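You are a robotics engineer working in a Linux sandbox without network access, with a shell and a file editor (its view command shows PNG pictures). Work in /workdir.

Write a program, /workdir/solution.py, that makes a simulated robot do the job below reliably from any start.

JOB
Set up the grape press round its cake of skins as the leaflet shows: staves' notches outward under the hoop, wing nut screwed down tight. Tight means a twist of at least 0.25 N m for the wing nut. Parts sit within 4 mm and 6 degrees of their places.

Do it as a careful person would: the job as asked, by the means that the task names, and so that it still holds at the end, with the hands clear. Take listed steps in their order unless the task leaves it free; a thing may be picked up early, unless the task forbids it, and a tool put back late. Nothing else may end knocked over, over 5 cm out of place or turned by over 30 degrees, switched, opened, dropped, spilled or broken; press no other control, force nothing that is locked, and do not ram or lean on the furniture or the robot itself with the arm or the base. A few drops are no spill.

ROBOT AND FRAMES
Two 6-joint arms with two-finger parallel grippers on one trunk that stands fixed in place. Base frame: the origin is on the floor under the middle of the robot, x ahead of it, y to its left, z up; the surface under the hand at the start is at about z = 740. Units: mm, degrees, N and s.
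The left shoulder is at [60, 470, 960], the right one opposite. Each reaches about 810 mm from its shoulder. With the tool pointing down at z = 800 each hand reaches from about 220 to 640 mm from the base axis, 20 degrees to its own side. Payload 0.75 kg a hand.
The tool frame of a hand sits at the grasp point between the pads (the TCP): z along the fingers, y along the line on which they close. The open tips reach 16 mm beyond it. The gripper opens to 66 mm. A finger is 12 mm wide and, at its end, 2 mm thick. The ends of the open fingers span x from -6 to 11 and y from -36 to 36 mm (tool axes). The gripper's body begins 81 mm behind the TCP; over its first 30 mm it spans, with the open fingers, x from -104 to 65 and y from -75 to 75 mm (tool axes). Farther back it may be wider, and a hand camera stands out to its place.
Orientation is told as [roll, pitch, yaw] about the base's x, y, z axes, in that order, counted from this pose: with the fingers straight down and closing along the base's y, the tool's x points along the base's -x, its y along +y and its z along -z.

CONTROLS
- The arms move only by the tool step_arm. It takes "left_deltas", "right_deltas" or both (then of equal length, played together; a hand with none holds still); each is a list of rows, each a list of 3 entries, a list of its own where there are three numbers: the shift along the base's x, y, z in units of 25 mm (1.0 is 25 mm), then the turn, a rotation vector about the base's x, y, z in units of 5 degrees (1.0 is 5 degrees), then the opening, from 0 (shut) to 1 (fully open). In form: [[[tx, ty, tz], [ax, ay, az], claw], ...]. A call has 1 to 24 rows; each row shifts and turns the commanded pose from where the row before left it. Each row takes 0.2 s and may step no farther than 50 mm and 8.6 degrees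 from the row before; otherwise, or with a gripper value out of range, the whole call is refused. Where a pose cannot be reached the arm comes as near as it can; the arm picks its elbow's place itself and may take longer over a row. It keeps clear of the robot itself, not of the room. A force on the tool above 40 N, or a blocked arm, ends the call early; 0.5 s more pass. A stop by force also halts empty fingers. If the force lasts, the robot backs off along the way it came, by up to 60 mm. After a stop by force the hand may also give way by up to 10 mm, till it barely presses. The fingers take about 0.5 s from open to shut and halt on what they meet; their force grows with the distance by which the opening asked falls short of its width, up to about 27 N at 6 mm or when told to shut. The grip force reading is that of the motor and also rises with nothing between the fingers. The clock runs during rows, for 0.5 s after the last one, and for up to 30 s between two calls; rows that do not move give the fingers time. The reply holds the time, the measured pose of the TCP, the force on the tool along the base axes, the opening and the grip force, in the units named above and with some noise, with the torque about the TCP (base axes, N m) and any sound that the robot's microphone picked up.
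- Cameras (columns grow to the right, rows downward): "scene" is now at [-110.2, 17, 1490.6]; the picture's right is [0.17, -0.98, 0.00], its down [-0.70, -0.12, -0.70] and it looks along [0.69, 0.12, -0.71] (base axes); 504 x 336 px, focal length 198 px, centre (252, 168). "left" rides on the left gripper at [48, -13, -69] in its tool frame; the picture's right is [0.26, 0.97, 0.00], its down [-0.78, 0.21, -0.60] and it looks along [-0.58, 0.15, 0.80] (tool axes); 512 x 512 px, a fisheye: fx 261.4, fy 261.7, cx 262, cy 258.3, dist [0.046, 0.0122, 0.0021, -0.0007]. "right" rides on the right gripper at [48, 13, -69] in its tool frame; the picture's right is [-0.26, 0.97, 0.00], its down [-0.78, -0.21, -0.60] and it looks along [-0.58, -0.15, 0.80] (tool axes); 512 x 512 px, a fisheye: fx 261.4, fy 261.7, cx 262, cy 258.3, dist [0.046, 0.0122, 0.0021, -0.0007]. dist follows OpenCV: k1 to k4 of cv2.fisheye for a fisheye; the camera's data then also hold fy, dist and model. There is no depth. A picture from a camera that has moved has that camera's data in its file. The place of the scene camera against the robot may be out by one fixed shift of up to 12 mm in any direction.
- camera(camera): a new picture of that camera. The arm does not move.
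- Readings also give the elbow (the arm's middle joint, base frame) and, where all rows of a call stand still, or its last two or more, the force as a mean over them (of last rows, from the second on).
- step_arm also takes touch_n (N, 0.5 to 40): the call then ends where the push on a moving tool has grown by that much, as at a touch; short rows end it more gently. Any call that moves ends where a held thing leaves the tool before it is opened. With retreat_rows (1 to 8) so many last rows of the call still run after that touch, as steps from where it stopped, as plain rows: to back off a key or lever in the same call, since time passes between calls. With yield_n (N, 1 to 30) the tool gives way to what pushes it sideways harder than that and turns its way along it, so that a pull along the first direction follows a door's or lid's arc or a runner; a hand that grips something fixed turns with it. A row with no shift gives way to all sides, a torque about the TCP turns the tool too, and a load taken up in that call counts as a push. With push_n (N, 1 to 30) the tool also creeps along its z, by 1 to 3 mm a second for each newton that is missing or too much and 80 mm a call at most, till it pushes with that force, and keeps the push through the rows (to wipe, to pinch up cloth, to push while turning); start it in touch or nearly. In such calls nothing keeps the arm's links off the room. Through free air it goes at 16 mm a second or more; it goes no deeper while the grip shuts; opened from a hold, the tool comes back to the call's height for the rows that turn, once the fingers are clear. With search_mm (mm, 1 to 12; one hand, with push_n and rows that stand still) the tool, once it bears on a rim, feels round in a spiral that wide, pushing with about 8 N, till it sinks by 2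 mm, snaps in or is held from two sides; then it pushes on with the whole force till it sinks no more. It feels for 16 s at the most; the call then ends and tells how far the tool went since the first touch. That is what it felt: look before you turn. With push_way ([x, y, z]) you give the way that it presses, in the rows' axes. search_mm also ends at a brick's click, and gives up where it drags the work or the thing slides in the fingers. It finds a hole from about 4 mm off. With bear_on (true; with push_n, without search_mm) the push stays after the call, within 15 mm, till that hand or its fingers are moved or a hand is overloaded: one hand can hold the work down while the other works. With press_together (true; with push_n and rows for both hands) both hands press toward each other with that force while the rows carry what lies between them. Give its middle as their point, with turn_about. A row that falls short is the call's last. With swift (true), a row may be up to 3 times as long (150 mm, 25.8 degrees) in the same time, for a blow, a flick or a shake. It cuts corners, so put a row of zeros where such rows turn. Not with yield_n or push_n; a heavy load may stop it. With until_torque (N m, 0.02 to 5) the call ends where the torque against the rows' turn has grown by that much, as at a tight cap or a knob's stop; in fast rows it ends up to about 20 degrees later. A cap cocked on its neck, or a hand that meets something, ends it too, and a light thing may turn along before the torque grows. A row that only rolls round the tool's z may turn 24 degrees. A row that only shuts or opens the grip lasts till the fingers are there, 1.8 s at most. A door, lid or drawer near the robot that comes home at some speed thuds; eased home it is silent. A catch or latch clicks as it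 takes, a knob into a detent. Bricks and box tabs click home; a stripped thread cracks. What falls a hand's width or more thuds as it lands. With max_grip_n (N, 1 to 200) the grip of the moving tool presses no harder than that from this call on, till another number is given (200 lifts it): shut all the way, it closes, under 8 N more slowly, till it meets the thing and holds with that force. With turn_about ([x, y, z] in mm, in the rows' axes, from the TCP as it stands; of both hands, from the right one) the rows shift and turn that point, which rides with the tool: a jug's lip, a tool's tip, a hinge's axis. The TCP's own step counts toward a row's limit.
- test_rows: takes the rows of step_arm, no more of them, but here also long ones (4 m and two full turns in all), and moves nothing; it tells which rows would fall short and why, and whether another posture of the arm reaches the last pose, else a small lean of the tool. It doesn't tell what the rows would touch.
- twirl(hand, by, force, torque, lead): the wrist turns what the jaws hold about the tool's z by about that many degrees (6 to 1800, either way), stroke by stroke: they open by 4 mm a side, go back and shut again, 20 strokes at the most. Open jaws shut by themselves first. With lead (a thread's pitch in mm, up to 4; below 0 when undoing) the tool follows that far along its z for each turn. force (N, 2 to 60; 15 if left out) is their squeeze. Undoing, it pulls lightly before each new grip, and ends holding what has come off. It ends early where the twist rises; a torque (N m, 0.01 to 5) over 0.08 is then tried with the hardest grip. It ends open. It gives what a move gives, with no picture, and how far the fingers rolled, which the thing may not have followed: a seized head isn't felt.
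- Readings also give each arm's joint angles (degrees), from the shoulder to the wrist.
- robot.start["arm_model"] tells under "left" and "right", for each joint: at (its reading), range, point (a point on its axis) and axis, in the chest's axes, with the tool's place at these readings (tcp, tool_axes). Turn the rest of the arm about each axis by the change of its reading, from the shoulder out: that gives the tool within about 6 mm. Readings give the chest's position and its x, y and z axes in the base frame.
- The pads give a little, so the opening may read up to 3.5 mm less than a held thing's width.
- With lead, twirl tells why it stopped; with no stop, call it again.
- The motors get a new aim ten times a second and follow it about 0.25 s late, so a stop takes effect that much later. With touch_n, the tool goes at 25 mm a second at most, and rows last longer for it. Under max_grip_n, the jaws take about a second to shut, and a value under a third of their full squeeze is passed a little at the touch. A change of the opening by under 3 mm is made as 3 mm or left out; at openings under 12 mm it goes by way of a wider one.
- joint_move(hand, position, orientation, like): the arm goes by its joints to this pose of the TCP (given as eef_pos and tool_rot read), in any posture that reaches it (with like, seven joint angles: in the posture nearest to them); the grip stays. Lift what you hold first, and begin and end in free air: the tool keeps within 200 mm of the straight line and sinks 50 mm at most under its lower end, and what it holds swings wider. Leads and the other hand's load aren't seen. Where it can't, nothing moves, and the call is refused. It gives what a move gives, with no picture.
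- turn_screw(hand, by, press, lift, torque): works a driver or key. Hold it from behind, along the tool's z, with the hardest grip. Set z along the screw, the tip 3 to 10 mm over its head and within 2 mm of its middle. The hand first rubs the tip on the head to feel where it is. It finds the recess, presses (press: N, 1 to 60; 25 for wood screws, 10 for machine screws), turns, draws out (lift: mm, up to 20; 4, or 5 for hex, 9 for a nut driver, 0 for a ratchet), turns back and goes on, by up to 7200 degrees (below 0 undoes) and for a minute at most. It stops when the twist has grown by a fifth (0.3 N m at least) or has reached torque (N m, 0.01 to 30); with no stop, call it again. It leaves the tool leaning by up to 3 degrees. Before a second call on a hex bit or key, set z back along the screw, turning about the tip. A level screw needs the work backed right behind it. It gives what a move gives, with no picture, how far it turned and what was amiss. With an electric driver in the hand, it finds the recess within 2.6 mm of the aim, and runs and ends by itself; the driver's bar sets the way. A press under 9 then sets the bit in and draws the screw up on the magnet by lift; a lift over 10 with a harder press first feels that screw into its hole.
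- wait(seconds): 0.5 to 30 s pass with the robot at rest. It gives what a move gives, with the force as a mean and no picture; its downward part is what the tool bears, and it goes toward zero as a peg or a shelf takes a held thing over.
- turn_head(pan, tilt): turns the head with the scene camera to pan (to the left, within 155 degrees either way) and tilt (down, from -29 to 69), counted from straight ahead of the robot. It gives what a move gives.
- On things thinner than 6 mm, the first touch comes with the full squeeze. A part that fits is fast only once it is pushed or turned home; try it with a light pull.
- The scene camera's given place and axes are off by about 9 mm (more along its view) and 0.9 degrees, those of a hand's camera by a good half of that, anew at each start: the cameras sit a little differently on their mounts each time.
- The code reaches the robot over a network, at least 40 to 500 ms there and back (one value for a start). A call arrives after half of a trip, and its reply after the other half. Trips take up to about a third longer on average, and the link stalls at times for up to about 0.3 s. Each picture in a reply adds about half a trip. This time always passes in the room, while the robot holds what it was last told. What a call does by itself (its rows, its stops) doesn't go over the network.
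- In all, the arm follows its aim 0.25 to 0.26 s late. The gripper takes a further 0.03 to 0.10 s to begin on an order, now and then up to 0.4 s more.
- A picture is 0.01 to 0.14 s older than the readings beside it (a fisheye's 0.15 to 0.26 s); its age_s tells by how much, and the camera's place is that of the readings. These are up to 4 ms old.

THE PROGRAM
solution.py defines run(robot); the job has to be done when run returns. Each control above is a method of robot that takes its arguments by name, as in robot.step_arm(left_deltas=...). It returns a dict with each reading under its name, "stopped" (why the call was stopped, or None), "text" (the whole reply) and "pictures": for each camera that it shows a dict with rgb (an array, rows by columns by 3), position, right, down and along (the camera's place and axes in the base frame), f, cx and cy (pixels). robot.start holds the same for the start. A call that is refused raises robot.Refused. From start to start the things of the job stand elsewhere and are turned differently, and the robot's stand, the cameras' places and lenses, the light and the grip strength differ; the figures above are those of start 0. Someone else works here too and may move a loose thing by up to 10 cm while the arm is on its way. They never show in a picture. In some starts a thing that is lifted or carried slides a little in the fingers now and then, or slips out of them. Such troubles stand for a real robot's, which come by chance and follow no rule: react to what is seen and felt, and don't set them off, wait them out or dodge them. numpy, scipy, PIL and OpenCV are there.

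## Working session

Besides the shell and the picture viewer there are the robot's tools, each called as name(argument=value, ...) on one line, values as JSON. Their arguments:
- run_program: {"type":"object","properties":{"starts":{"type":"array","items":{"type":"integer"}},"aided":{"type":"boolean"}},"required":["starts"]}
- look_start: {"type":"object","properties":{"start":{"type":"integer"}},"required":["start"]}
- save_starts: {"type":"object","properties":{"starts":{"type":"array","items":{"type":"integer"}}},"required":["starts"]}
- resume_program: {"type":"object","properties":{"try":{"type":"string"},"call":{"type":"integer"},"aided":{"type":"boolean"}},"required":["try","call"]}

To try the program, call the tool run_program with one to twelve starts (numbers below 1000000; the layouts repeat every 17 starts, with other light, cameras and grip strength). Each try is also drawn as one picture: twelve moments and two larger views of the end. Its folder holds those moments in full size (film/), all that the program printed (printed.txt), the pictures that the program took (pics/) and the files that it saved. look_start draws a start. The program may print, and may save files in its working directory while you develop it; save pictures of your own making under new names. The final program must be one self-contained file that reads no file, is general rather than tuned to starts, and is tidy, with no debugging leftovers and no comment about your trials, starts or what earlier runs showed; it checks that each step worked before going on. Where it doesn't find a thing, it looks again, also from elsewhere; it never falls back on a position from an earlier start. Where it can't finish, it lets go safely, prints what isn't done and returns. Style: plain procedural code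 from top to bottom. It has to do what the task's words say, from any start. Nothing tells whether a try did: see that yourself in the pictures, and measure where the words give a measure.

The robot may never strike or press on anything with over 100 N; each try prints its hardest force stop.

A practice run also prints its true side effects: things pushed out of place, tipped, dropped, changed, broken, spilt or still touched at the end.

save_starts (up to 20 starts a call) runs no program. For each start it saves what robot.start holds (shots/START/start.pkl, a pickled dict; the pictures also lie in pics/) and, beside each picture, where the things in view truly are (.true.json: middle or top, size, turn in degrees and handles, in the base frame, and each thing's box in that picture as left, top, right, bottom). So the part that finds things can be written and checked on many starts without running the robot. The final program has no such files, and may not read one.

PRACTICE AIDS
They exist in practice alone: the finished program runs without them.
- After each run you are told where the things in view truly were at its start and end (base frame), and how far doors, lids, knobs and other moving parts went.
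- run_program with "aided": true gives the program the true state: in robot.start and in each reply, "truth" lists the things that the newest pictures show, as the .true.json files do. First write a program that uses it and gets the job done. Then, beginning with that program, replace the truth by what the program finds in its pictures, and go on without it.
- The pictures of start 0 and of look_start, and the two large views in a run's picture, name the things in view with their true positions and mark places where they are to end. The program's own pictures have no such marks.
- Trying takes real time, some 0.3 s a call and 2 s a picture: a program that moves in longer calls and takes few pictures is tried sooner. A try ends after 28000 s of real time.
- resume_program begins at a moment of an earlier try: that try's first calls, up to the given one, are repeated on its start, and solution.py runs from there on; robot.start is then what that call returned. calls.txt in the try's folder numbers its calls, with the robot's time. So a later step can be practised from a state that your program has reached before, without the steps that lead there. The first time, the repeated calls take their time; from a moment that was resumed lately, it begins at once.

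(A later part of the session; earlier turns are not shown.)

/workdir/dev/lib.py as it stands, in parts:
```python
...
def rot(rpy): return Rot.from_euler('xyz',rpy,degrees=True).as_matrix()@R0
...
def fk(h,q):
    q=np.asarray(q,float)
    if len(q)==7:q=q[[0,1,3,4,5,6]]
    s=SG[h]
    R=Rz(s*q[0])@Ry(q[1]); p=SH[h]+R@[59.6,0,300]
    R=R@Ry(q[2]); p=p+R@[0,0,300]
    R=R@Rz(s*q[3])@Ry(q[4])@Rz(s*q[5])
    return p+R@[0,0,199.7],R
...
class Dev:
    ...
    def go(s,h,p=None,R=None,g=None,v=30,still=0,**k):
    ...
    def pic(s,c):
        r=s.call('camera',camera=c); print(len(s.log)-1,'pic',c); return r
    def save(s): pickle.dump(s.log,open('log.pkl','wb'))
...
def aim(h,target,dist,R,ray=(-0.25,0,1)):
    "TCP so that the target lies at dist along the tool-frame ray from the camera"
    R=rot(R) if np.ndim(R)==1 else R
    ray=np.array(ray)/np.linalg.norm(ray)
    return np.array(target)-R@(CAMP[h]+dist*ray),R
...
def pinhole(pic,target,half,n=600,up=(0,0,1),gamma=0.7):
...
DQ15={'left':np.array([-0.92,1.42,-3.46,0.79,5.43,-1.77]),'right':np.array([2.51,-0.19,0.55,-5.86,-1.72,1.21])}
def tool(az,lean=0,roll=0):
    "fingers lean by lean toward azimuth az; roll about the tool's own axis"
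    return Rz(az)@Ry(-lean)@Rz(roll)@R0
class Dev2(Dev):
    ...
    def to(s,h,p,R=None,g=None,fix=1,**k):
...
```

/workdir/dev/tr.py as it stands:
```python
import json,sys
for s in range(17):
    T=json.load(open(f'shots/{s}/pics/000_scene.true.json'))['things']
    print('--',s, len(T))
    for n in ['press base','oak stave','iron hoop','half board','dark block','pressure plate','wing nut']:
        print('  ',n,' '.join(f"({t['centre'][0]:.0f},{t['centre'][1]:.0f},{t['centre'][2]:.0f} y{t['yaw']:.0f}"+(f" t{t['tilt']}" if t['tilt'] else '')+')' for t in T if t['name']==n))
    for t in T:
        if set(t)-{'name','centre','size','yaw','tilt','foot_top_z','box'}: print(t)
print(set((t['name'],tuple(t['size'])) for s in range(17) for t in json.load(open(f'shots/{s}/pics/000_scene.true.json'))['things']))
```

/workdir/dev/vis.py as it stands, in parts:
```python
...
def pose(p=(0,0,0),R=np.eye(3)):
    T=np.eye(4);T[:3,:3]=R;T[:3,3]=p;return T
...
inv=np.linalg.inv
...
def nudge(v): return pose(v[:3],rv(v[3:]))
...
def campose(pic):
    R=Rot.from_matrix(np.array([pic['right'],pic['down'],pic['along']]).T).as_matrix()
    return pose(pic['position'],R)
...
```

```bash
cd /workdir && cat dev/fit.py dev/camfit.py dev/bundle.py dev/show.py dev/cal0.py
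```

```text
from shapes import *
# stuff: (red-green, green-blue, brightness) relative to the table, and their spreads
TINT={'oak':((0.26,0.2,-0.4),(0.09,0.16,0.6)),'dark':((0.22,0.0,-0.5),(0.1,0.2,0.5)),'pine':((0.03,0.24,0.1),(0.05,0.1,0.6)),'brass':((0.03,0.8,0),(0.1,0.3,0.8)),
 'red':((0.7,-0.2,-0.4),(0.3,0.15,0.7)),'cake':((0.25,-0.42,-0.5),(0.15,0.15,0.6)),'iron':((-0.05,-0.15,-0.9),(0.12,0.15,0.45)),'steel':((-0.15,-0.25,0.2),(0.1,0.12,0.8)),'rack':((0.1,0.17,0.2),(0.05,0.08,0.5))}
UV=np.stack(np.meshgrid(np.arange(512.),np.arange(512.)),-1)
def prepare(p,C=None):
    g=np.log(cv2.GaussianBlur(p['rgb'].astype('f4'),(0,0),0.8)+3)
    t=np.dstack([g[...,0]-g[...,1],g[...,1]-g[...,2],g.mean(2)])
    C=campose(p) if C is None else C
    h,w=g.shape[:2]
    D=sight(p,UV[:h:4,:w:4])@C[:3,:3].T
    X=C[:3,3]+D*((740-C[2,3])/D[...,2])[...,None]
    q=t[::4,::4]
    m=(X[...,0]>250)&(X[...,0]<700)&(abs(X[...,1])<550)&(D[...,2]<0)&(q[...,1]>0.17)&(q[...,1]<0.5)&(q[...,0]<0.33)&(q[...,2]>3.7)&inside(p,UV[:h:4,:w:4])
    p['white']=np.median(q[m],0) if m.sum()>50 else np.array([0.18,0.3,4.5])
    p['tint']=(t-p['white']).astype('f4');p['maps']={}
def member(p,s):
    if s not in p['maps']:
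        mu,sd=TINT[s];z=(((p['tint']-np.float32(mu))/np.float32(sd))**2).sum(2)
        p['maps'][s]=(1/(1+(z/3)**3)).astype('f4')
    return p['maps'][s]
def jac(pic,T,X):
    "pixel shift of object points X per unit twist of the object in its own frame"
    Y=apply(T,X);uv=pixel(pic,Y)
    A=np.stack([(pixel(pic,Y+0.01*T[:3,i])-uv)/0.01 for i in range(3)],-1)
    return np.concatenate([A,np.cross(X[:,None],A)*np.pi/180],-1)
def gather(pic,shp,poses,x,which,step):
    Ts=poses(x);scene=list(zip(shp,Ts))
    Tp=[poses(x+1e-3*e) for e in np.eye(len(x))]
    out=[]
    for k in which:
        o=outline(pic,scene,k,step)
        G=np.array([gap(inv(Ts[k])@t[k]) for t in Tp]).T/1e-3
        o['J']=jac(pic,Ts[k],o['X'])@G;o['k']=np.full(len(o['X']),k)
        out.append(o)
    return {n:np.concatenate([o[n] for o in out]) for n in out[0]}
rng=np.random.default_rng(0)
def coarse(pic,shp,poses,x,cov,which,rounds=5,n=1500,blur=(5,3,2,1.2,1)):
    x0=x.copy();W=inv(cov);S=cov.copy()
    for it in range(rounds):
        o=gather(pic,shp,poses,x,which,8)
        dx=rng.multivariate_normal(np.zeros(len(x)),S,n);dx[0]=0
        sc=np.zeros(n)
        for s in TINT:
            sg=(o['a']==s).astype(float)-(o['b']==s)
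            w=sg!=0
            if not w.any():continue
            m=cv2.GaussianBlur(member(pic,s),(0,0),blur[it])
            uv=o['uv'][w]+np.einsum('pij,nj->npi',o['J'][w],dx)
            off=o['nn'][w]*sg[w,None]*(1.5+blur[it]*0.7)
            sc+=(sample(m,uv-off)-sample(m,uv+off)).sum(1)*(0.4 if s in('iron','steel') else 1)
        e=x+dx-x0;sc-=0.15*((e@W)*e).sum(1)
        top=np.argsort(-sc)[:n//40]
        x=x+dx[top].mean(0);S=np.cov(dx[top].T)*1.5+S*0.03
    return x
def measure(pic,o,reach):
    s,m,g=response(pic,o['uv'],o['nn'],reach)
    off,w=peaks(s,m)
    P=o['uv'][:,None]+s[None,1:-1,None]*o['nn'][:,None]
    for st in TINT:
        for mine,other,sg in((o['a'],o['b'],-1),(o['b'],o['a'],1)):
            k=mine==st
            if k.any():
                mm=member(pic,st)
                a=sample(mm,P[k]+sg*2*o['nn'][k,None])
                b=sample(mm,P[k]-sg*2.5*o['nn'][k,None])
                w[k]*=(0.15+0.85*a)*np.where((other[k]==st)[:,None],1,1-0.7*b)
    return off,w
def assign(off,w,pred,sig):
    p=w*np.exp(-0.5*((off-pred[:,None])/sig)**2)
    t=p.sum(1);return (p*off).sum(1)/(t+1e-9),t/(t+0.12)
def refine(pic,shp,poses,x,x0,cov,which,sigs=((4,3,2),(2,1.4,1),(1,0.7,0.7))):
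    W=inv(cov)
    for ss in sigs:
        o=gather(pic,shp,poses,x,which,3)
        if len(o['uv'])<5: return x,W,o
        off,w=measure(pic,o,int(2.5*ss[0])+1)
        J=(o['nn'][:,:,None]*o['J']).sum(1);d=np.zeros(len(x))
        for sig in ss:
            for _ in range(3):
                r,c=assign(off,w,J@d,sig)
                H=J.T@(J*c[:,None])/max(sig,1)**2
                d=np.linalg.solve(H+W,J.T@(c*r)/max(sig,1)**2-W@(x-x0))
        x=x+d;o['c']=c;o['r']=r-J@d
    return x,H,o
def cropdraw(p,scene,k,n=400,margin=1.25,dots=True):
    o=outline(p,scene,k,2.0);lo,hi=o['uv'].min(0),o['uv'].max(0);c=(lo+hi)/2;h=(hi-lo).max()/2*margin+4
    s=n/(2*h);M=np.array([[s,0,n/2-s*c[0]],[0,s,n/2-s*c[1]]])
    im=cv2.warpAffine((255*(p['rgb'][:,:,::-1]/255.)**0.6).astype('u1'),M,(n,n),flags=cv2.INTER_CUBIC)
    if dots:
        for u in o['uv']@M[:,:2].T+M[:,2]: cv2.circle(im,(int(round(u[0])),int(round(u[1]))),1 if n>450 else 0,(0,255,0),-1)
    return im[::-1,::-1].copy()
def sheet(name,ims,c):
    ims=list(ims)
    while len(ims)%c: ims.append(ims[0]*0)
    cv2.imwrite(name,np.vstack([np.hstack(ims[i:i+c]) for i in range(0,len(ims),c)]))
import os; os.environ['OPENBLAS_NUM_THREADS']='1'
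import sys,pickle,time; sys.path.insert(0,'/workdir/dev')
from fit import *
np.set_printoptions(precision=1,suppress=True,linewidth=170)
def camfit(p,truth,S,C0=None,sd=(6,6,6,3,3,3)):
    C0=campose(p) if C0 is None else C0
    prepare(p,C0)
    Ts=[truepose(t) for t in truth];shp=[S[t['name']] for t in truth]
    uv=pixel(p,apply(inv(C0),np.array([t['centre'] for t in truth])))
    keep=[k for k in range(len(Ts)) if np.hypot(*(uv[k]-256))<340 and truth[k]['tilt']==0]
    Ts=[Ts[k] for k in keep];shp=[shp[k] for k in keep]
    def poses(x):
        C=inv(C0@nudge(x));return [C@T for T in Ts]
    cov=np.diag(sd)**2.
    which=range(len(Ts));best=None
    for tr in range(2):
        x=coarse(p,shp,poses,np.zeros(6),cov,which)
        x,H,o=refine(p,shp,poses,x,np.zeros(6),cov*9,which)
        if best is None or o['c'].sum()>best[2]['c'].sum(): best=x,H,o
    x,H,o=best
    return C0@nudge(x),x,o,H
if __name__=='__main__':
    run=sys.argv[1]
    L=pickle.load(open(run+'/log.pkl','rb'));S=shapes(pickle.load(open('dev/dim.pkl','rb')) if os.path.exists('dev/dim.pkl') else DIM)
    res={};ims=[]
    for i,(n,k,r) in enumerate(L):
        if n!='camera' or k['camera']=='scene':continue
        p=r['pictures'][k['camera']];t=time.time()
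        try: C,x,o,H=camfit(p,L[0][2]['truth'],S)
        except Exception as e: print(i,e);continue
        print(i,k['camera'],x,len(o['c']),o['c'].mean().round(2),round(time.time()-t,1))
        res[i]=(C,o['c'].mean(),len(o['c']),H)
        im=cv2.resize(draw(p,[(S[t['name']],inv(C)@truepose(t)) for t in L[0][2]['truth']],1)[::-1,::-1],(384,384),interpolation=cv2.INTER_AREA);cv2.putText(im,str(i),(3,20),0,0.7,(0,255,255),2);ims.append(im)
    pickle.dump(res,open(run+'/cams.pkl','wb'));sheet('tmp/a.png',ims,5)
import os; os.environ['OPENBLAS_NUM_THREADS']='1'
import sys,pickle,time; sys.path.insert(0,'/workdir/dev')
from fit import *
import scipy.sparse as sp
np.set_printoptions(precision=1,suppress=True,linewidth=170)
D=dict(DIM)
if os.path.exists('dev/dim.pkl'): D.update({k:v for k,v in pickle.load(open('dev/dim.pkl','rb')).items() if k in DIM})
runs=[a for a in sys.argv[1:] if a.startswith('runs')]
for a in sys.argv[1:]:
    if '=' in a: k,v=a.split('=');D[k]=float(v)
sig=[float(a) for a in sys.argv[1:] if a[0].isdigit()]
names=[k for k in D if k not in('sp_z',)]
pics=[];objs=[]
for run in runs:
    L=pickle.load(open(run+'/log.pkl','rb'));cams=pickle.load(open(run+'/cams.pkl','rb'))
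    tr=[t for t in L[0][2]['truth'] if t['tilt']==0];ids=list(range(len(objs),len(objs)+len(tr)))
    objs+=[[t['name'],truepose(t),np.zeros(3)] for t in tr]
    for i,c in cams.items():
        if c[1]<0.3:continue
        p=list(L[i][2]['pictures'].values())[0];prepare(p,c[0]);pics.append([p,c[0],ids,run,i])
    del L
nd=len(names);no=len(objs);N=nd+3*no+6*len(pics)
OT=lambda o:o[1]@flat(o[2][0],o[2][1],0,o[2][2])
for s in sig:
    S=shapes(D);E0={n:np.vstack([a['edges'] for a in S[n]]) for n in S};dE={n:[] for n in S}
    for j,k in enumerate(names):
        S1=shapes({**D,k:D[k]+0.01})
        for n in S:
            d=(np.vstack([a['edges'] for a in S1[n]])-E0[n])[:,:2]/0.01
            if abs(d).max()>1e-6:dE[n].append((j,d))
    blocks=[]
    for pi,(p,C,ids,*_) in enumerate(pics):
        Ci=inv(C);sc=[(S[objs[j][0]],Ci@OT(objs[j])) for j in ids]
        for k,j in enumerate(ids):
            Y=sc[k][1][:3,3]
            if np.linalg.norm(Y)>420 or np.hypot(*(pixel(p,Y)-256))>330:continue
            o=outline(p,sc,k,3)
            if len(o['uv'])<8:continue
            off,w=measure(p,o,int(2.5*s)+1)
            Jo=(o['nn'][:,:,None]*jac(p,sc[k][1],o['X'])).sum(1)
            Jc=-(o['nn'][:,:,None]*jac(p,np.eye(4),apply(sc[k][1],o['X']))).sum(1)
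            cols=[jj for jj,_ in dE[objs[j][0]]]
            Jd=[((d[o['e'],0]*(1-o['fr'][:,None])+d[o['e'],1]*o['fr'][:,None])*Jo[:,:3]).sum(1) for _,d in dE[objs[j][0]]]
            J=np.column_stack(Jd+[Jo[:,[0,1,5]],Jc]);cols=np.array(cols+list(range(nd+3*j,nd+3*j+3))+list(range(nd+3*no+6*pi,nd+3*no+6*pi+6)))
            blocks.append((off,w,J,cols))
    d=np.zeros(N);Wp=np.r_[np.full(nd,0.3),np.full(3*no,10),np.full(6*len(pics),0.01)];x0=np.r_[np.zeros(nd),np.concatenate([o[2] for o in objs]),np.zeros(6*len(pics))]
    for it in range(10):
        H=np.diag(Wp);b=-Wp*x0;cs=[]
        for off,w,J,cols in blocks:
            r,c=assign(off,w,J@d[cols],s*(1 if it<5 else 0.7));H[np.ix_(cols,cols)]+=J.T@(J*c[:,None]);b[cols]+=J.T@(c*r);cs.append(c)
        d=np.linalg.solve(H,b)
    for j,k in enumerate(names):D[k]+=d[j]
    for j,o in enumerate(objs):o[2]+=d[nd+3*j:nd+3*j+3]
    for pi,p in enumerate(pics):p[1]=p[1]@nudge(d[nd+3*no+6*pi:][:6]);p[5:]=[H[nd+3*no+6*pi:,nd+3*no+6*pi:][:6,:6]]
    print(s,np.concatenate(cs).mean())
sd=np.sqrt(np.diag(inv(H)))
print(' '.join(f'{k}={D[k]:.1f}({sd[j]:.1f})' for j,k in enumerate(names)))
pickle.dump(D,open('dev/dim.pkl','wb'))
for run in runs:
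    cams=pickle.load(open(run+'/cams.pkl','rb'))
    for p in pics:
        if p[3]==run:cams[p[4]]=(p[1],)+cams[p[4]][1:3]+(p[5],)
    pickle.dump(cams,open(run+'/cams.pkl','wb'))
    pickle.dump([(objs[j][0],OT(objs[j])) for j in [p for p in pics if p[3]==run][0][2]],open(run+'/objs.pkl','wb'))
import sys,pickle; sys.path.insert(0,'/workdir/dev')
from fit import *
run=sys.argv[1];n=int(sys.argv[2])
L=pickle.load(open(run+'/log.pkl','rb'));cams=pickle.load(open(run+'/cams.pkl','rb'));objs=pickle.load(open(run+'/objs.pkl','rb'))
S=shapes({**DIM,**pickle.load(open('dev/dim.pkl','rb'))});ims=[]
for a in sys.argv[3:]:
    i,k=map(int,a.split(':'));p=list(L[i][2]['pictures'].values())[0]
    ims.append(cropdraw(p,[(S[nm],inv(cams[i][0])@T) for nm,T in objs],k,n,1.1))
sheet('tmp/a.png',ims,1500//n)
import sys,pickle; sys.path.insert(0,'/workdir/dev')
from lib import fk,rot,SH
from vis import *
from scipy.optimize import least_squares
np.set_printoptions(precision=2,suppress=True,linewidth=170)
run=sys.argv[1]
L=pickle.load(open(run+'/log.pkl','rb'));cams=pickle.load(open(run+'/cams.pkl','rb'))
for h in('left','right'):
    dat=[]
    for i,c in cams.items():
        if L[i][1]['camera']!=h or len(c)<4:continue
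        j=i
        while L[j][0]=='camera':j-=1
        r=L[j][2];q=np.array(r[h+'_joint angles'])[[0,1,3,4,5,6]]
        T=pose(r[h+'_eef_pos'],rot(r[h+'_tool_rot']));C=campose(L[i][2]['pictures'][h])
        dat.append((i,q,inv(T)@C,C,c[0],c[3],gap(inv(pose(*fk(h,q)))@T)))
    M=dat[0][2];print(h,'mount',gap(M),'spread',np.std([gap(inv(M)@d[2]) for d in dat],0),'fk err',np.abs([d[6] for d in dat]).max(0))
    def res(x):
        out=[]
        for i,q,_,C,Ct,H,_ in dat:
            Tp=pose(*fk(h,q+x[:6]))@inv(pose(*fk(h,q)))@C@nudge(x[6:12])
            out.append(gap(inv(Tp)@Ct))
        return np.array(out)
    s=least_squares(lambda x:np.r_[(res(x)*[1,1,1,3,3,3]).ravel(),x*[.2,.2,.2,.2,.2,.2,.2,.2,.2,2,2,2]],np.zeros(12),loss='soft_l1')
    print(s.x)
    for d,r in zip(dat,res(s.x)):print(d[0],d[1].round(),r,np.sqrt(np.diag(inv(d[5]))).round(1))
```

View /workdir/start0/pics/000_scene.png

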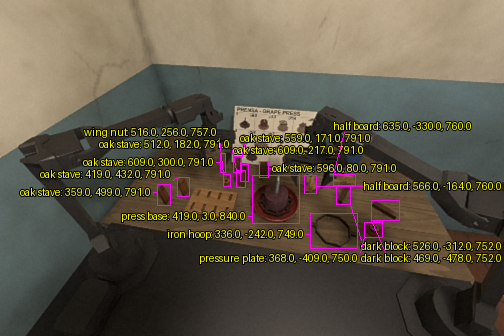

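```bash
cd /workdir && python3 dev/tr.py | head -60; ls pics runs/007_start15 runs/007_start15/* | head -80; cat dev/v2.py dev/v1.py
```

```text
-- 0 16
   press base (419,3,840 y-100)
   oak stave (609,217,791 y-164) (596,80,791 y-170) (419,432,791 y-111) (359,499,791 y-89) (639,-93,791 y100) (609,300,791 y114) (512,182,791 y172) (559,171,791 y-30)
   iron hoop (336,-242,749 y84)
   half board (566,-164,760 y-99) (635,-330,760 y-1)
   dark block (526,-312,752 y-29) (469,-478,752 y54)
   pressure plate (368,-409,750 y-166)
   wing nut (516,256,757 y-6)
-- 1 16
   press base (451,-44,840 y-88)
   oak stave (339,393,791 y7) (614,-9,791 y152) (309,28,791 y-65) (620,179,791 y109) (565,423,791 y65) (630,345,791 y169) (311,215,791 y173) (596,137,791 y111)
   iron hoop (359,-289,749 y-88)
   half board (632,-275,760 y-70) (665,-403,760 y58)
   dark block (540,-399,752 y-35) (419,-475,752 y173)
   pressure plate (459,-569,750 y38)
   wing nut (624,254,757 y-125)
-- 2 16
   press base (367,-8,840 y-94)
   oak stave (545,164,791 y-133) (364,379,791 y102) (529,265,791 y-96) (452,421,791 y55) (223,-50,791 y30) (425,127,791 y91) (456,266,791 y-121) (445,198,791 y122)
   iron hoop (272,-273,749 y-86)
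   half board (431,-173,760 y-83) (451,-391,760 y1)
   dark block (536,-280,752 y-68) (305,-527,752 y-48)
   pressure plate (559,-530,750 y104)
   wing nut (538,-134,757 y-96)
-- 3 16
   press base (474,-27,840 y-89)
   oak stave (488,141,791 y60) (324,-63,791 y-15) (484,201,791 y-40) (304,12,791 y0) (490,331,791 y-16) (527,259,791 y78) (316,383,791 y26) (391,395,791 y50)
   iron hoop (309,-257,749 y-94)
   half board (531,-184,760 y-102) (482,-293,760 y112)
   dark block (534,-461,752 y-2) (341,-489,752 y-40)
   pressure plate (434,-392,750 y-3)
   wing nut (593,170,757 y-77)
-- 4 16
   press base (500,-39,840 y79)
   oak stave (323,92,791 y-154) (400,113,791 y60) (519,334,791 y-25) (411,438,791 y-169) (452,367,791 y86) (511,216,791 y175) (319,388,791 y159) (648,126,791 y63)
   iron hoop (385,-287,749 y-87)
   half board (606,-224,760 y-86) (614,-323,760 y-67)
   dark block (505,-333,752 y87) (599,-432,752 y-138)
   pressure plate (423,-488,750 y-9)
   wing nut (619,194,757 y-107)
-- 5 16
   press base (522,55,840 y180)
   oak stave (310,68,791 y-6) (376,120,791 y149) (464,202,791 y3) (639,426,791 y-11) (438,486,791 y-106) (540,269,791 y-149) (571,347,791 y-33) (639,361,791 y-120)
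   iron hoop (388,-176,749 y-112)
   half board (571,-115,760 y-92) (585,-233,760 y-101)
   dark block (577,-426,752 y72) (415,-403,752 y95)
   pressure plate (328,-352,750 y8)
   wing nut (607,250,757 y160)
-- 6 16
   press base (474,-84,840 y-92)
   oak stave (543,133,791 y-8) (585,94,791 y31) (648,112,791 y65) (535,263,791 y-160) (364,361,791 y-176) (335,-104,791 y146) (644,-39,791 y52) (582,339,791 y-10)
   iron hoop (380,-343,749 y-87)
   half board (594,-246,760 y-74) (527,-359,760 y70)
   dark block (635,-395,752 y-62) (721,-521,752 y103)
   pressure plate (397,-578,750 y134)
   wing nut (623,-111,757 y-115)
-- 7 16
   press base (499,-86,840 y3)
   oak stave (395,110,796 y-90) (314,225,791 y179) (574,196,791 y-170) (490,355,791 y41) (537,178,791 y23) (563,250,791 y112) (556,110,791 y-155) (509,54,791 y103)
   iron hoop (389,-303,749 y-93)
runs/007_start15/calls.txt
runs/007_start15/film.png
runs/007_start15/log.pkl
runs/007_start15/printed.txt
runs/007_start15/solution.py

pics:

runs/007_start15:
calls.txt
film
film.png
log.pkl
pics
printed.txt
solution.py

runs/007_start15/film:
00_0s.png
01_17s.png
02_30s.png
03_50s.png
04_60s.png
05_76s.png
06_87s.png
07_91s.png
08_93s.png
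09_106s.png
10_118s.png
11_137s.png

runs/007_start15/pics:
000_left.json
000_left.png
000_right.json
000_right.png
000_scene.json
000_scene.png
005_right.json
005_right.png
007_right.json
007_right.png
009_right.json
009_right.png
011_right.json
011_right.png
016_left.json
016_left.png
019_left.json
019_left.png
021_left.json
021_left.png
023_left.json
023_left.png
031_right.json
031_right.png
032_left.json
032_left.png
034_right.json
034_right.png
035_left.json
035_left.png
038_right.json
038_right.png
039_left.json
039_left.png
046_right.json
046_right.png
051_right.json
051_right.png
056_right.json
056_right.png
060_right.json
060_right.png
065_right.json
065_right.png
070_right.json
070_right.png
075_right.json
075_right.png
import sys; sys.path.insert(0,'/workdir/dev')
from lib import *
L=pickle.load(open('runs/007_start15/log.pkl','rb'))
def P(i): return list(L[i][2]['pictures'].values())[0]
def crop(i,u,v,half,n=500):
    p=P(i); d=rays(p,[[511-2*u,511-2*v]])[0]
    return pinhole(p,p['position']+100*d,half,n,up=np.array(p['down']),gamma=0.5)
def sheet(name,items,c=3):
    ims=[crop(*it) for it in items]
    cv2.imwrite(name,np.vstack([np.hstack(ims[i:i+c]) for i in range(0,len(ims),c)]))
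sheet('tmp/a.png',[(39,135,130,26),(47,115,135,28),(51,125,150,24),(59,120,170,20),(51,105,40,14),(43,118,145,24),(95,140,148,28),(100,133,150,30),(109,135,140,25)])
import sys; sys.path.insert(0,'/workdir/dev')
from lib import *
L=pickle.load(open(sys.argv[1]+'/log.pkl','rb'))
def P(i): return list(L[i][2]['pictures'].values())[0]
idx=[i for i,(n,k,r) in enumerate(L) if n=='camera']
print(idx)
ims=[]
for i in idx:
    im=(255*(P(i)['rgb'][::-1,::-1,::-1]/255.)**0.7).astype('u1').copy(); im=cv2.resize(im,(256,256),interpolation=cv2.INTER_AREA); cv2.putText(im,str(i),(3,20),0,0.7,(0,255,255),2); ims.append(im)
while len(ims)%6: ims.append(ims[0]*0)
cv2.imwrite('tmp/a.png',np.vstack([np.hstack(ims[i:i+6]) for i in range(0,len(ims),6)]))
```

```bash
cd /workdir && python3 dev/v1.py runs/007_start15 && cp tmp/a.png tmp/b.png && python3 dev/v2.py
```

```text
[4, 6, 8, 10, 14, 16, 18, 20, 26, 27, 29, 30, 32, 33, 39, 43, 47, 51, 55, 59, 63, 68, 72, 78, 80, 82, 84, 86, 88, 95, 100, 104, 109, 113, 116]
```

View /workdir/tmp/b.png

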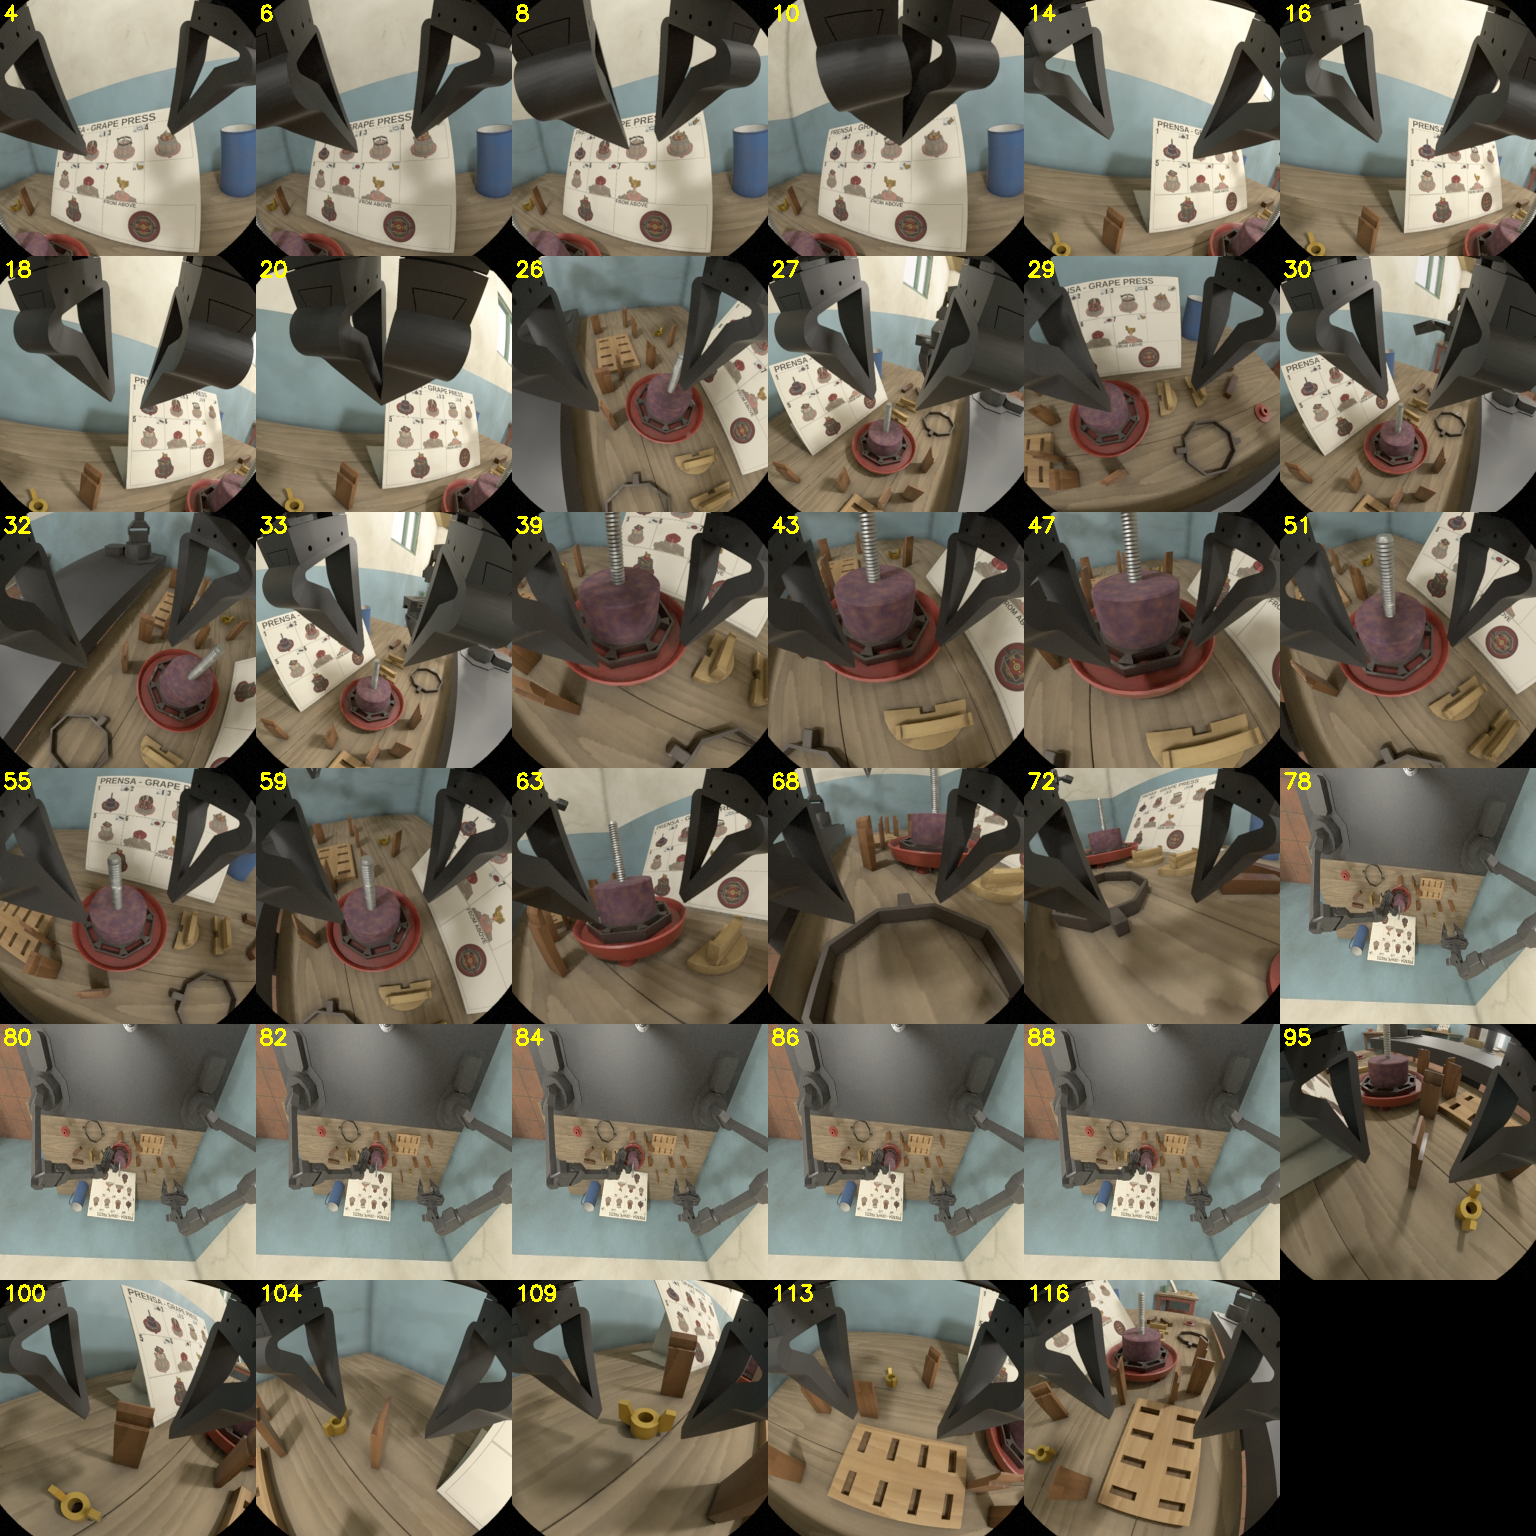

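View /workdir/tmp/a.png

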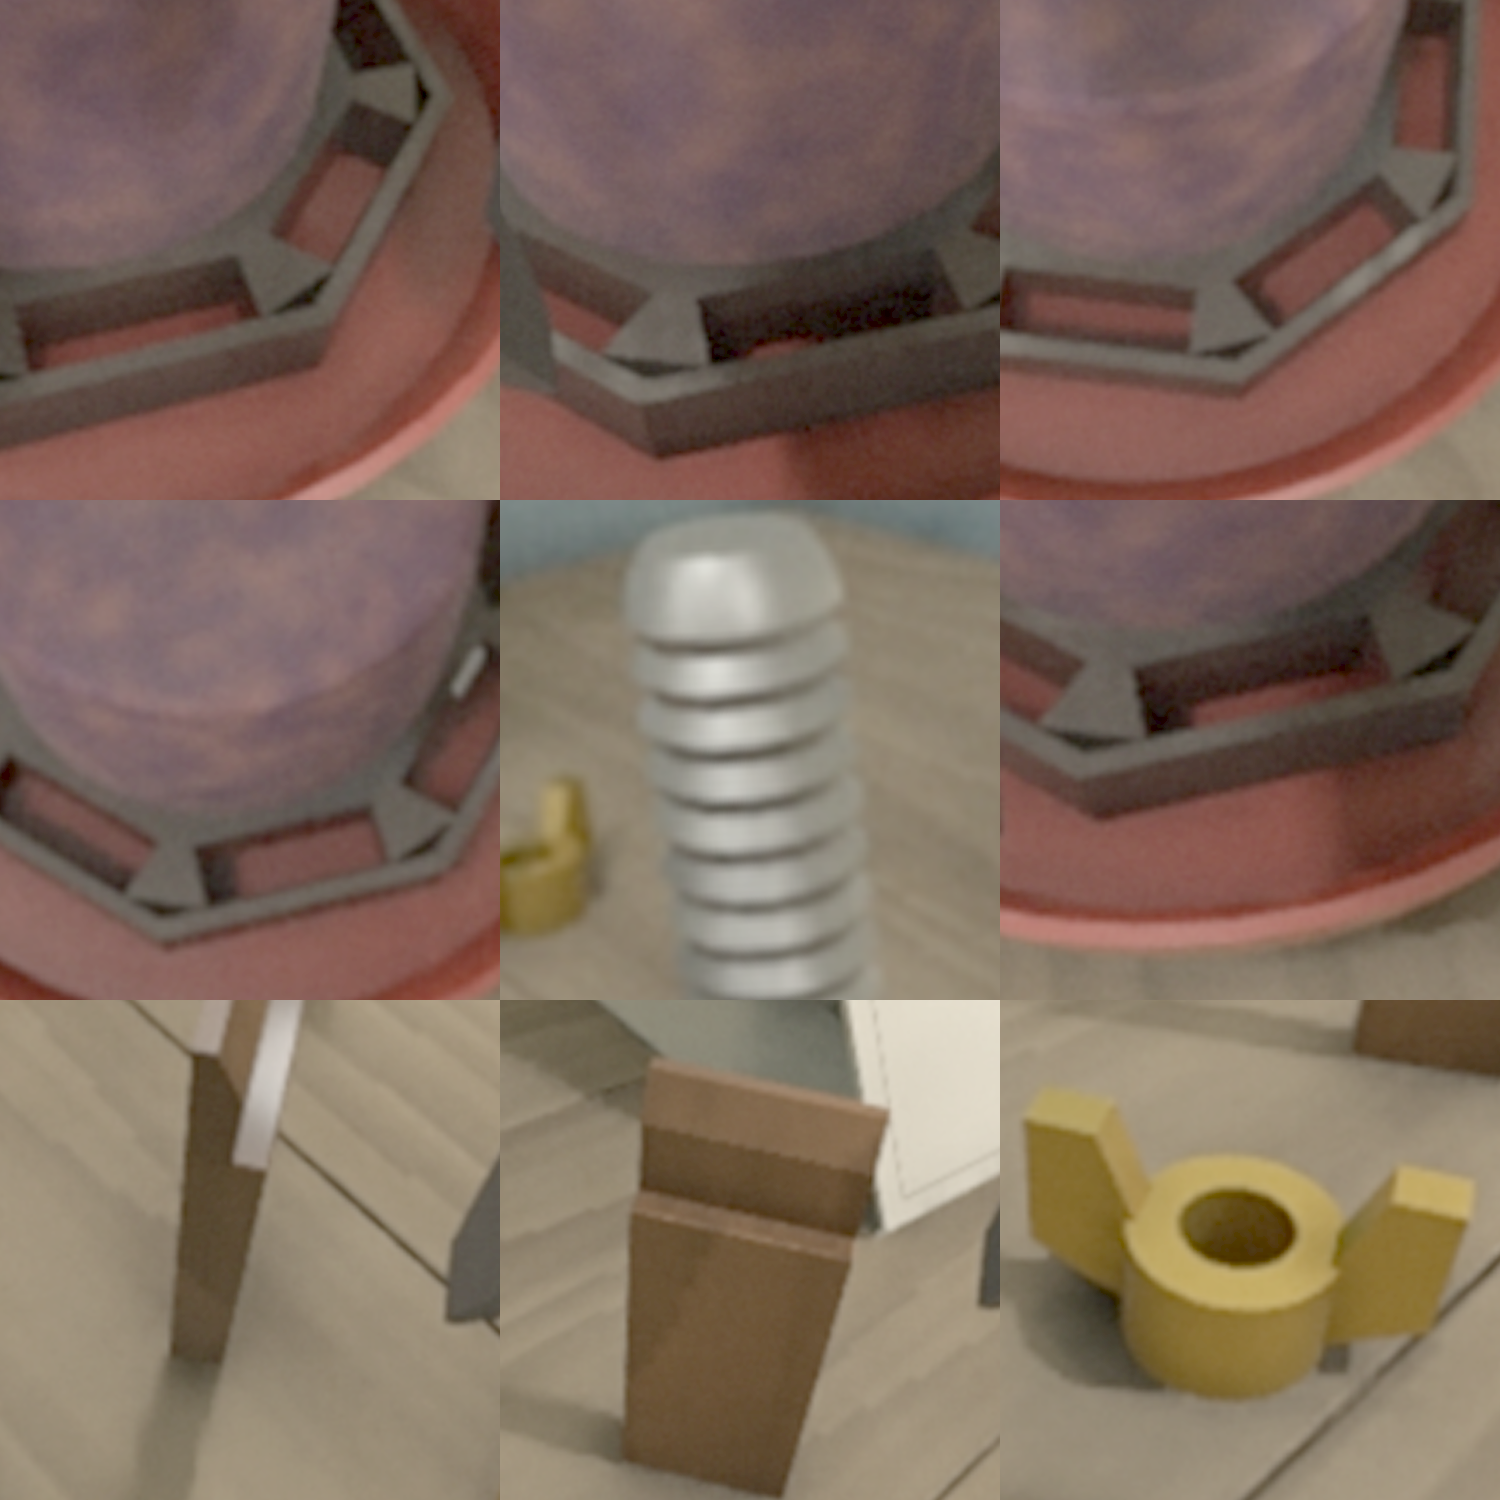

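```bash
cd /workdir && cat dev/fr1.py && sed -n 1,60p runs/006_start4/solution.py && cat > solution.py <<'E'
import sys; sys.path.insert(0,'/workdir/dev')
from lib import *
def run(robot):
    D=Dev2(robot)
    D.to('right',[400,-30,980],tool(90,0),g=0.5)
    c=np.array([400,-30,1040.])
    p,R=aim('left',c,190,tool(-90,55),(-0.1,0,1));print(p)
    D.to('left',[380,200,1050],tool(-90,20),fix=0)
    D.to('left',p,R)
    for az in (180,135,90,45,0,-45,-90):
        D.to('right',[400,-30,980],tool(az,0));D.go('right',still=1);D.pic('left')
    D.to('right',[400,-60,1000],tool(45,0))
    for roll in (0,-90):
        D.to('right',[400,-20,1020],tool(70,50,roll));D.go('right',still=1);D.pic('left')
    D.save()
E
```

```text
import sys,pickle; sys.path.insert(0,'/workdir/dev')
from lib import *
from scipy.optimize import least_squares
def grav(h,q):
    s=SG[h];R=Ry(q[1]);p1=R@[59.6,0,300];R=R@Ry(q[2]);p2=p1+R@[0,0,300];ax=R[:,2];R=R@Rz(s*q[3]);ay=R[:,1];R=R@Ry(q[4]);t=R@[0,0,100]
    m=[(0.8,p1*0.6),(0.7,(p1+p2)/2),(0.9,p2+t)]
    tw=np.cross(t,[0,0,-0.9])
    return np.array([0,sum(a*b[0] for a,b in m),sum(a*(b[0]-p1[0]) for a,b in m[1:]),s*tw@ax,tw@ay,0])*9.81e-3
for run in ('runs/006_start4','runs/006_start9'):
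  rec=pickle.load(open(run+'/rec.pkl','rb'))
  for h in SH:
    Q=np.array([np.array(r[h+'_joint angles'])[[0,1,3,4,5,6]] for _,_,r in rec]);G=np.array([grav(h,q) for q in Q])
    tags=np.array([t for t,_,_ in rec])
    def res(x):
        out=[]
        for n,(tag,tg,r) in enumerate(rec):
            if n==0 or tag!='small':continue
            qc=ik(h,tg[h][0]+x[:3],rv(x[3:6])@tg[h][1] if mode==0 else tg[h][1]@rv(x[3:6]))-x[12:18]*G[n]
            w=x[6:12]+x[18:24]*abs(G[n])
            out.append(np.clip(Q[n-1],qc-w,qc+w)-Q[n])
        return np.array(out)
    for mode in(1,):
        s=least_squares(lambda x:np.r_[res(x).ravel(),0.05*x],np.r_[np.zeros(6),np.full(6,0.3),np.zeros(12)],loss='soft_l1',f_scale=0.2)
        print(run,h,mode,s.x.reshape(4,6),'res',res(s.x).std(0),sep='\n')
import sys; sys.path.insert(0,'/workdir/dev')
from lib import *
def run(robot):
    D=Dev(robot); rng=np.random.default_rng(int(robot.start['left_eef_pos'][0]*10))
    rec=[]
    def both(tg,still,tag,v=30):
        d={h:tg[h][0]-D.cmd[h][0] for h in SH}; w={h:Rot.from_matrix(tg[h][1]@D.cmd[h][1].T).as_rotvec(degrees=True) for h in SH}
        n=int(max(1,*[np.ceil(np.linalg.norm(d[h])/v) for h in SH],*[np.ceil(np.linalg.norm(w[h])/8) for h in SH]))
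        rows={h+'_deltas':[[(d[h]/n/25).tolist(),(w[h]/n/5).tolist(),1]]*n+[[[0,0,0],[0,0,0],1]]*still for h in SH}
        r=D.call('step_arm',**rows); D.cmd={h:list(tg[h]) for h in SH}
        if r['stopped'] or 'reach' in r['text']: print(r['text'])
        rec.append((tag,{h:(tg[h][0].copy(),tg[h][1].copy()) for h in SH},{k:v for k,v in r.items() if k!='truth'}))
    for it in range(14):
        tg={}
        for h,s in(('left',1),('right',-1)):
            while 1:
                p=np.array([rng.uniform(330,560),s*rng.uniform(170,430),rng.uniform(900,980)]);az=np.degrees(np.arctan2(p[1]-SH[h][1],p[0]-60))
                R=Rz(az+rng.uniform(-40,40))@Ry(-rng.uniform(0,35))@Rz(rng.uniform(-40,40))@R0
                q=ik(h,p,R)
                if q is not None and q[2]>42 and q[4]>25: break
            tg[h]=(p,R)
        both(tg,0,'big')
        both(tg,2,'still')
        if it%4==0:
            for k in range(3): both(tg,10,'wait')
        for k in range(6):
            sc=[1,2,4,8][rng.integers(4)]
            tg={h:(tg[h][0]+np.clip(rng.normal(0,sc,3),-10,10),rv(rng.normal(0,sc*0.15,3))@tg[h][1]) for h in SH}
            both(tg,2,'small')
    pickle.dump(rec,open('rec.pkl','wb'))
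```

run_program(starts=[15], aided=true)

```text
start 15: the program ran to its end; ended at 54 s after 43 calls; force stops 0; side effects: none; picture: runs/008_start15/film.png
truly, at the start (base frame, mm): press base middle [421.0, -38.0, 840.0], turned -90.0 degrees; oak stave middle [330.0, 113.0, 791.0], turned 177.0 degrees; oak stave middle [434.0, 331.0, 791.0], turned 5.0 degrees; oak stave middle [276.0, -41.0, 791.0], turned -157.0 degrees; oak stave middle [438.0, 132.0, 791.0], turned 15.0 degrees; oak stave middle [415.0, 442.0, 791.0], turned -171.0 degrees; oak stave middle [281.0, 65.0, 791.0], turned -89.0 degrees; oak stave middle [273.0, 418.0, 791.0], turned 101.0 degrees; oak stave middle [562.0, 223.0, 791.0], turned 125.0 degrees; iron hoop middle [284.0, -264.0, 749.0], turned -102.0 degrees; half board middle [445.0, -201.0, 760.0], turned -100.0 degrees; dark block middle [514.0, -444.0, 752.0], turned 83.0 degrees; half board middle [450.0, -302.0, 760.0], turned -93.0 degrees; dark block middle [432.0, -430.0, 752.0], turned -54.0 degrees; pressure plate middle [305.0, -503.0, 750.0], turned -166.0 degrees; wing nut middle [543.0, 313.0, 757.0], turned -152.0 degrees
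truly, at the end (base frame, mm): press base middle [421.0, -38.0, 840.0], turned -90.0 degrees; oak stave middle [330.0, 113.0, 791.0], turned 177.0 degrees; oak stave middle [434.0, 331.0, 791.0], turned 5.0 degrees; oak stave middle [276.0, -41.0, 791.0], turned -157.0 degrees; oak stave middle [438.0, 132.0, 791.0], turned 15.0 degrees; oak stave middle [415.0, 442.0, 791.0], turned -171.0 degrees; oak stave middle [281.0, 65.0, 791.0], turned -89.0 degrees; oak stave middle [273.0, 418.0, 791.0], turned 101.0 degrees; oak stave middle [562.0, 223.0, 791.0], turned 125.0 degrees; iron hoop middle [284.0, -264.0, 749.0], turned -102.0 degrees; half board middle [445.0, -201.0, 760.0], turned -100.0 degrees; dark block middle [514.0, -444.0, 752.0], turned 83.0 degrees; half board middle [450.0, -302.0, 760.0], turned -93.0 degrees; dark block middle [432.0, -430.0, 752.0], turned -54.0 degrees; pressure plate middle [305.0, -503.0, 750.0], turned -166.0 degrees; wing nut middle [543.0, 313.0, 757.0], turned -152.0 degrees
[  0.12  -0.41 -15.4 ] rot [-2.9, 5.2, -45.3] F [5.5, 8.2, 0.6] T [-0.13, 0.04, 0.0] w 33.0 0.0 q [49.9, 48.4, 0.0, 31.7, 5.6, 102.3, 96.0] left_mean force: [-0.6, 0.24, 0.13] right_mean force: [6.24, 7.78, 1.47]
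29 pic left
30  right t 37.4 p [402.1, -36.6, 994.7] e [ 1.52 -0.77 -2.72] rot [-3.7, 2.0, -90.1] F [2.4, 2.5, 1.4] T [-0.08, 0.1, 0.03] w 33.0 0.0 q [50.2, 49.4, 0.0, 24.3, 4.4, 107.0, 141.5]
31  right t 38.3 p [398.3, -35.2, 970.7] e [ -0.87   0.26 -14.03] rot [-5.9, 1.4, -90.3] F [7.3, 9.5, 2.0] T [-0.12, 0.05, 0.0] w 33.0 0.1 q [50.1, 49.0, 0.0, 30.0, 5.6, 103.6, 141.5]
32  right t 39.3 p [398.3, -35.2, 970.8] e [ -0.87   0.26 -13.93] rot [-5.9, 1.4, -90.3] F [7.1, 7.2, 1.8] T [-0.13, 0.05, -0.01] w 33.0 0.1 q [50.1, 48.9, 0.0, 30.0, 5.6, 103.6, 141.5] left_mean force: [-0.6, 0.14, -0.07] right_mean force: [7.19, 8.8, 2.04]
33 pic left
34  right t 43.5 p [401.8, -66.0, 1008.2] e [ 1.21 -0.55 -7.88] rot [6.9, 5.5, 45.1] F [1.0, 1.8, 0.5] T [-0.05, 0.01, -0.02] w 33.0 0.0 q [47.1, 46.2, 0.0, 28.1, 7.6, 110.8, 4.7]
35  right t 44.5 p [401.5, -65.8, 995.6] e [  3.    -1.16 -14.43] rot [6.0, 2.2, 44.8] F [7.2, 7.3, 2.3] T [-0.09, 0.08, 0.0] w 33.0 0.0 q [47.5, 40.1, 0.0, 41.7, 6.2, 100.1, 3.7]
36  right t 46.9 p [408.7, -25.7, 1026.8] e [  0.31   0.2  -13.45] rot [8.0, -51.3, 61.9] F [3.6, 4.8, 0.2] T [-0.05, 0.05, 0.08] w 33.0 0.1 q [44.5, 14.6, 0.0, 91.8, 42.4, 32.7, -49.2]
37  right t 47.8 p [410.2, -26.7, 1026.6] e [ -0.88   0.56 -12.67] rot [8.1, -51.4, 61.3] F [3.2, 2.7, -1.0] T [-0.07, 0.11, 0.08] w 33.0 0.0 q [44.4, 14.6, 0.0, 91.9, 42.3, 32.3, -48.9]
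38  right t 48.8 p [410.2, -26.7, 1026.7] e [ -0.88   0.56 -12.57] rot [8.1, -51.4, 61.3] F [2.4, 3.7, -0.2] T [0.02, 0.1, 0.05] w 33.0 0.0 q [44.4, 14.5, 0.0, 91.9, 42.3, 32.3, -48.9] left_mean force: [-0.71, 0.22, -0.05] right_mean force: [3.8, 3.16, -0.45]
39 pic left
40  right t 52.0 p [411.9, -29.6, 1029.3] e [-0.38 -1.98 -9.09] rot [49.0, 3.9, -23.7] F [-2.2, -2.4, -2.4] T [0.1, -0.06, -0.08] w 33.0 0.1 q [44.9, 14.5, 0.0, 90.2, 34.7, 34.0, 48.5]
41  right t 53.0 p [411.0, -25.2, 1032.9] e [-0.77 -0.12 -2.01] rot [52.0, 4.8, -22.2] F [1.7, 1.6, 2.0] T [-0.08, 0.06, 0.11] w 33.0 0.1 q [44.4, 14.5, 0.0, 91.0, 41.7, 32.8, 41.7]
42  right t 54.0 p [411.0, -25.3, 1032.7] e [-0.77 -0.22 -2.21] rot [51.9, 4.8, -22.2] F [0.4, 0.9, 1.8] T [-0.11, 0.07, 0.04] w 33.0 0.1 q [44.4, 14.5, 0.0, 91.0, 41.8, 32.8, 41.7] left_mean force: [-0.62, 0.48, 0.0] right_mean force: [1.51, 1.25, 1.35]
43 pic left
```

```bash
cd /workdir && cat > dev/g0.py <<'E'
import sys; sys.path.insert(0,'/workdir/dev')
from lib import *
import vis
L=pickle.load(open('runs/008_start15/log.pkl','rb'))
def true(h,r):
    q=np.array(r[h+'_joint angles'])[[0,1,3,4,5,6]];return vis.pose(*fk(h,q+DQ15[h]))
MT={'left':[2.3,-2.9,1.0,0,0,0],'right':[3.8,-3.8,-2.1,0,0,0]}
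views=[]
for i,(n,k,r) in enumerate(L):
    if n!='camera':continue
    s=L[i-1][2];p=dict(r['pictures']['left'])
    M=vis.inv(vis.pose(s['left_eef_pos'],rot(s['left_tool_rot'])))@vis.campose(p)
    C=vis.inv(true('right',s))@true('left',s)@M@vis.nudge(np.array(MT['left']))
    p.update(position=C[:3,3],right=C[:3,0],down=C[:3,1],along=C[:3,2]);views.append(p)
if __name__=='__main__':
    ims=[]
    for p in views:
        print(p['position'])
        ims.append(pinhole(p,[-10,0,-70],130,500,up=(0,0,-1),gamma=0.55))
    cv2.imwrite('tmp/a.png',np.vstack([np.hstack(ims[i:i+3]) for i in range(0,9,3)]))
E
python3 dev/g0.py
```

```text
[   2.57 -159.6  -167.32]
[-110.73 -115.45 -166.49]
[-168.03   22.71 -156.72]
[-114.81  114.6  -152.91]
[  -5.76  158.19 -167.4 ]
[ 110.34  116.02 -167.28]
[ 158.81    4.87 -163.71]
[-175.61   46.07   43.33]
[ 46.3  170.15  46.03]
```

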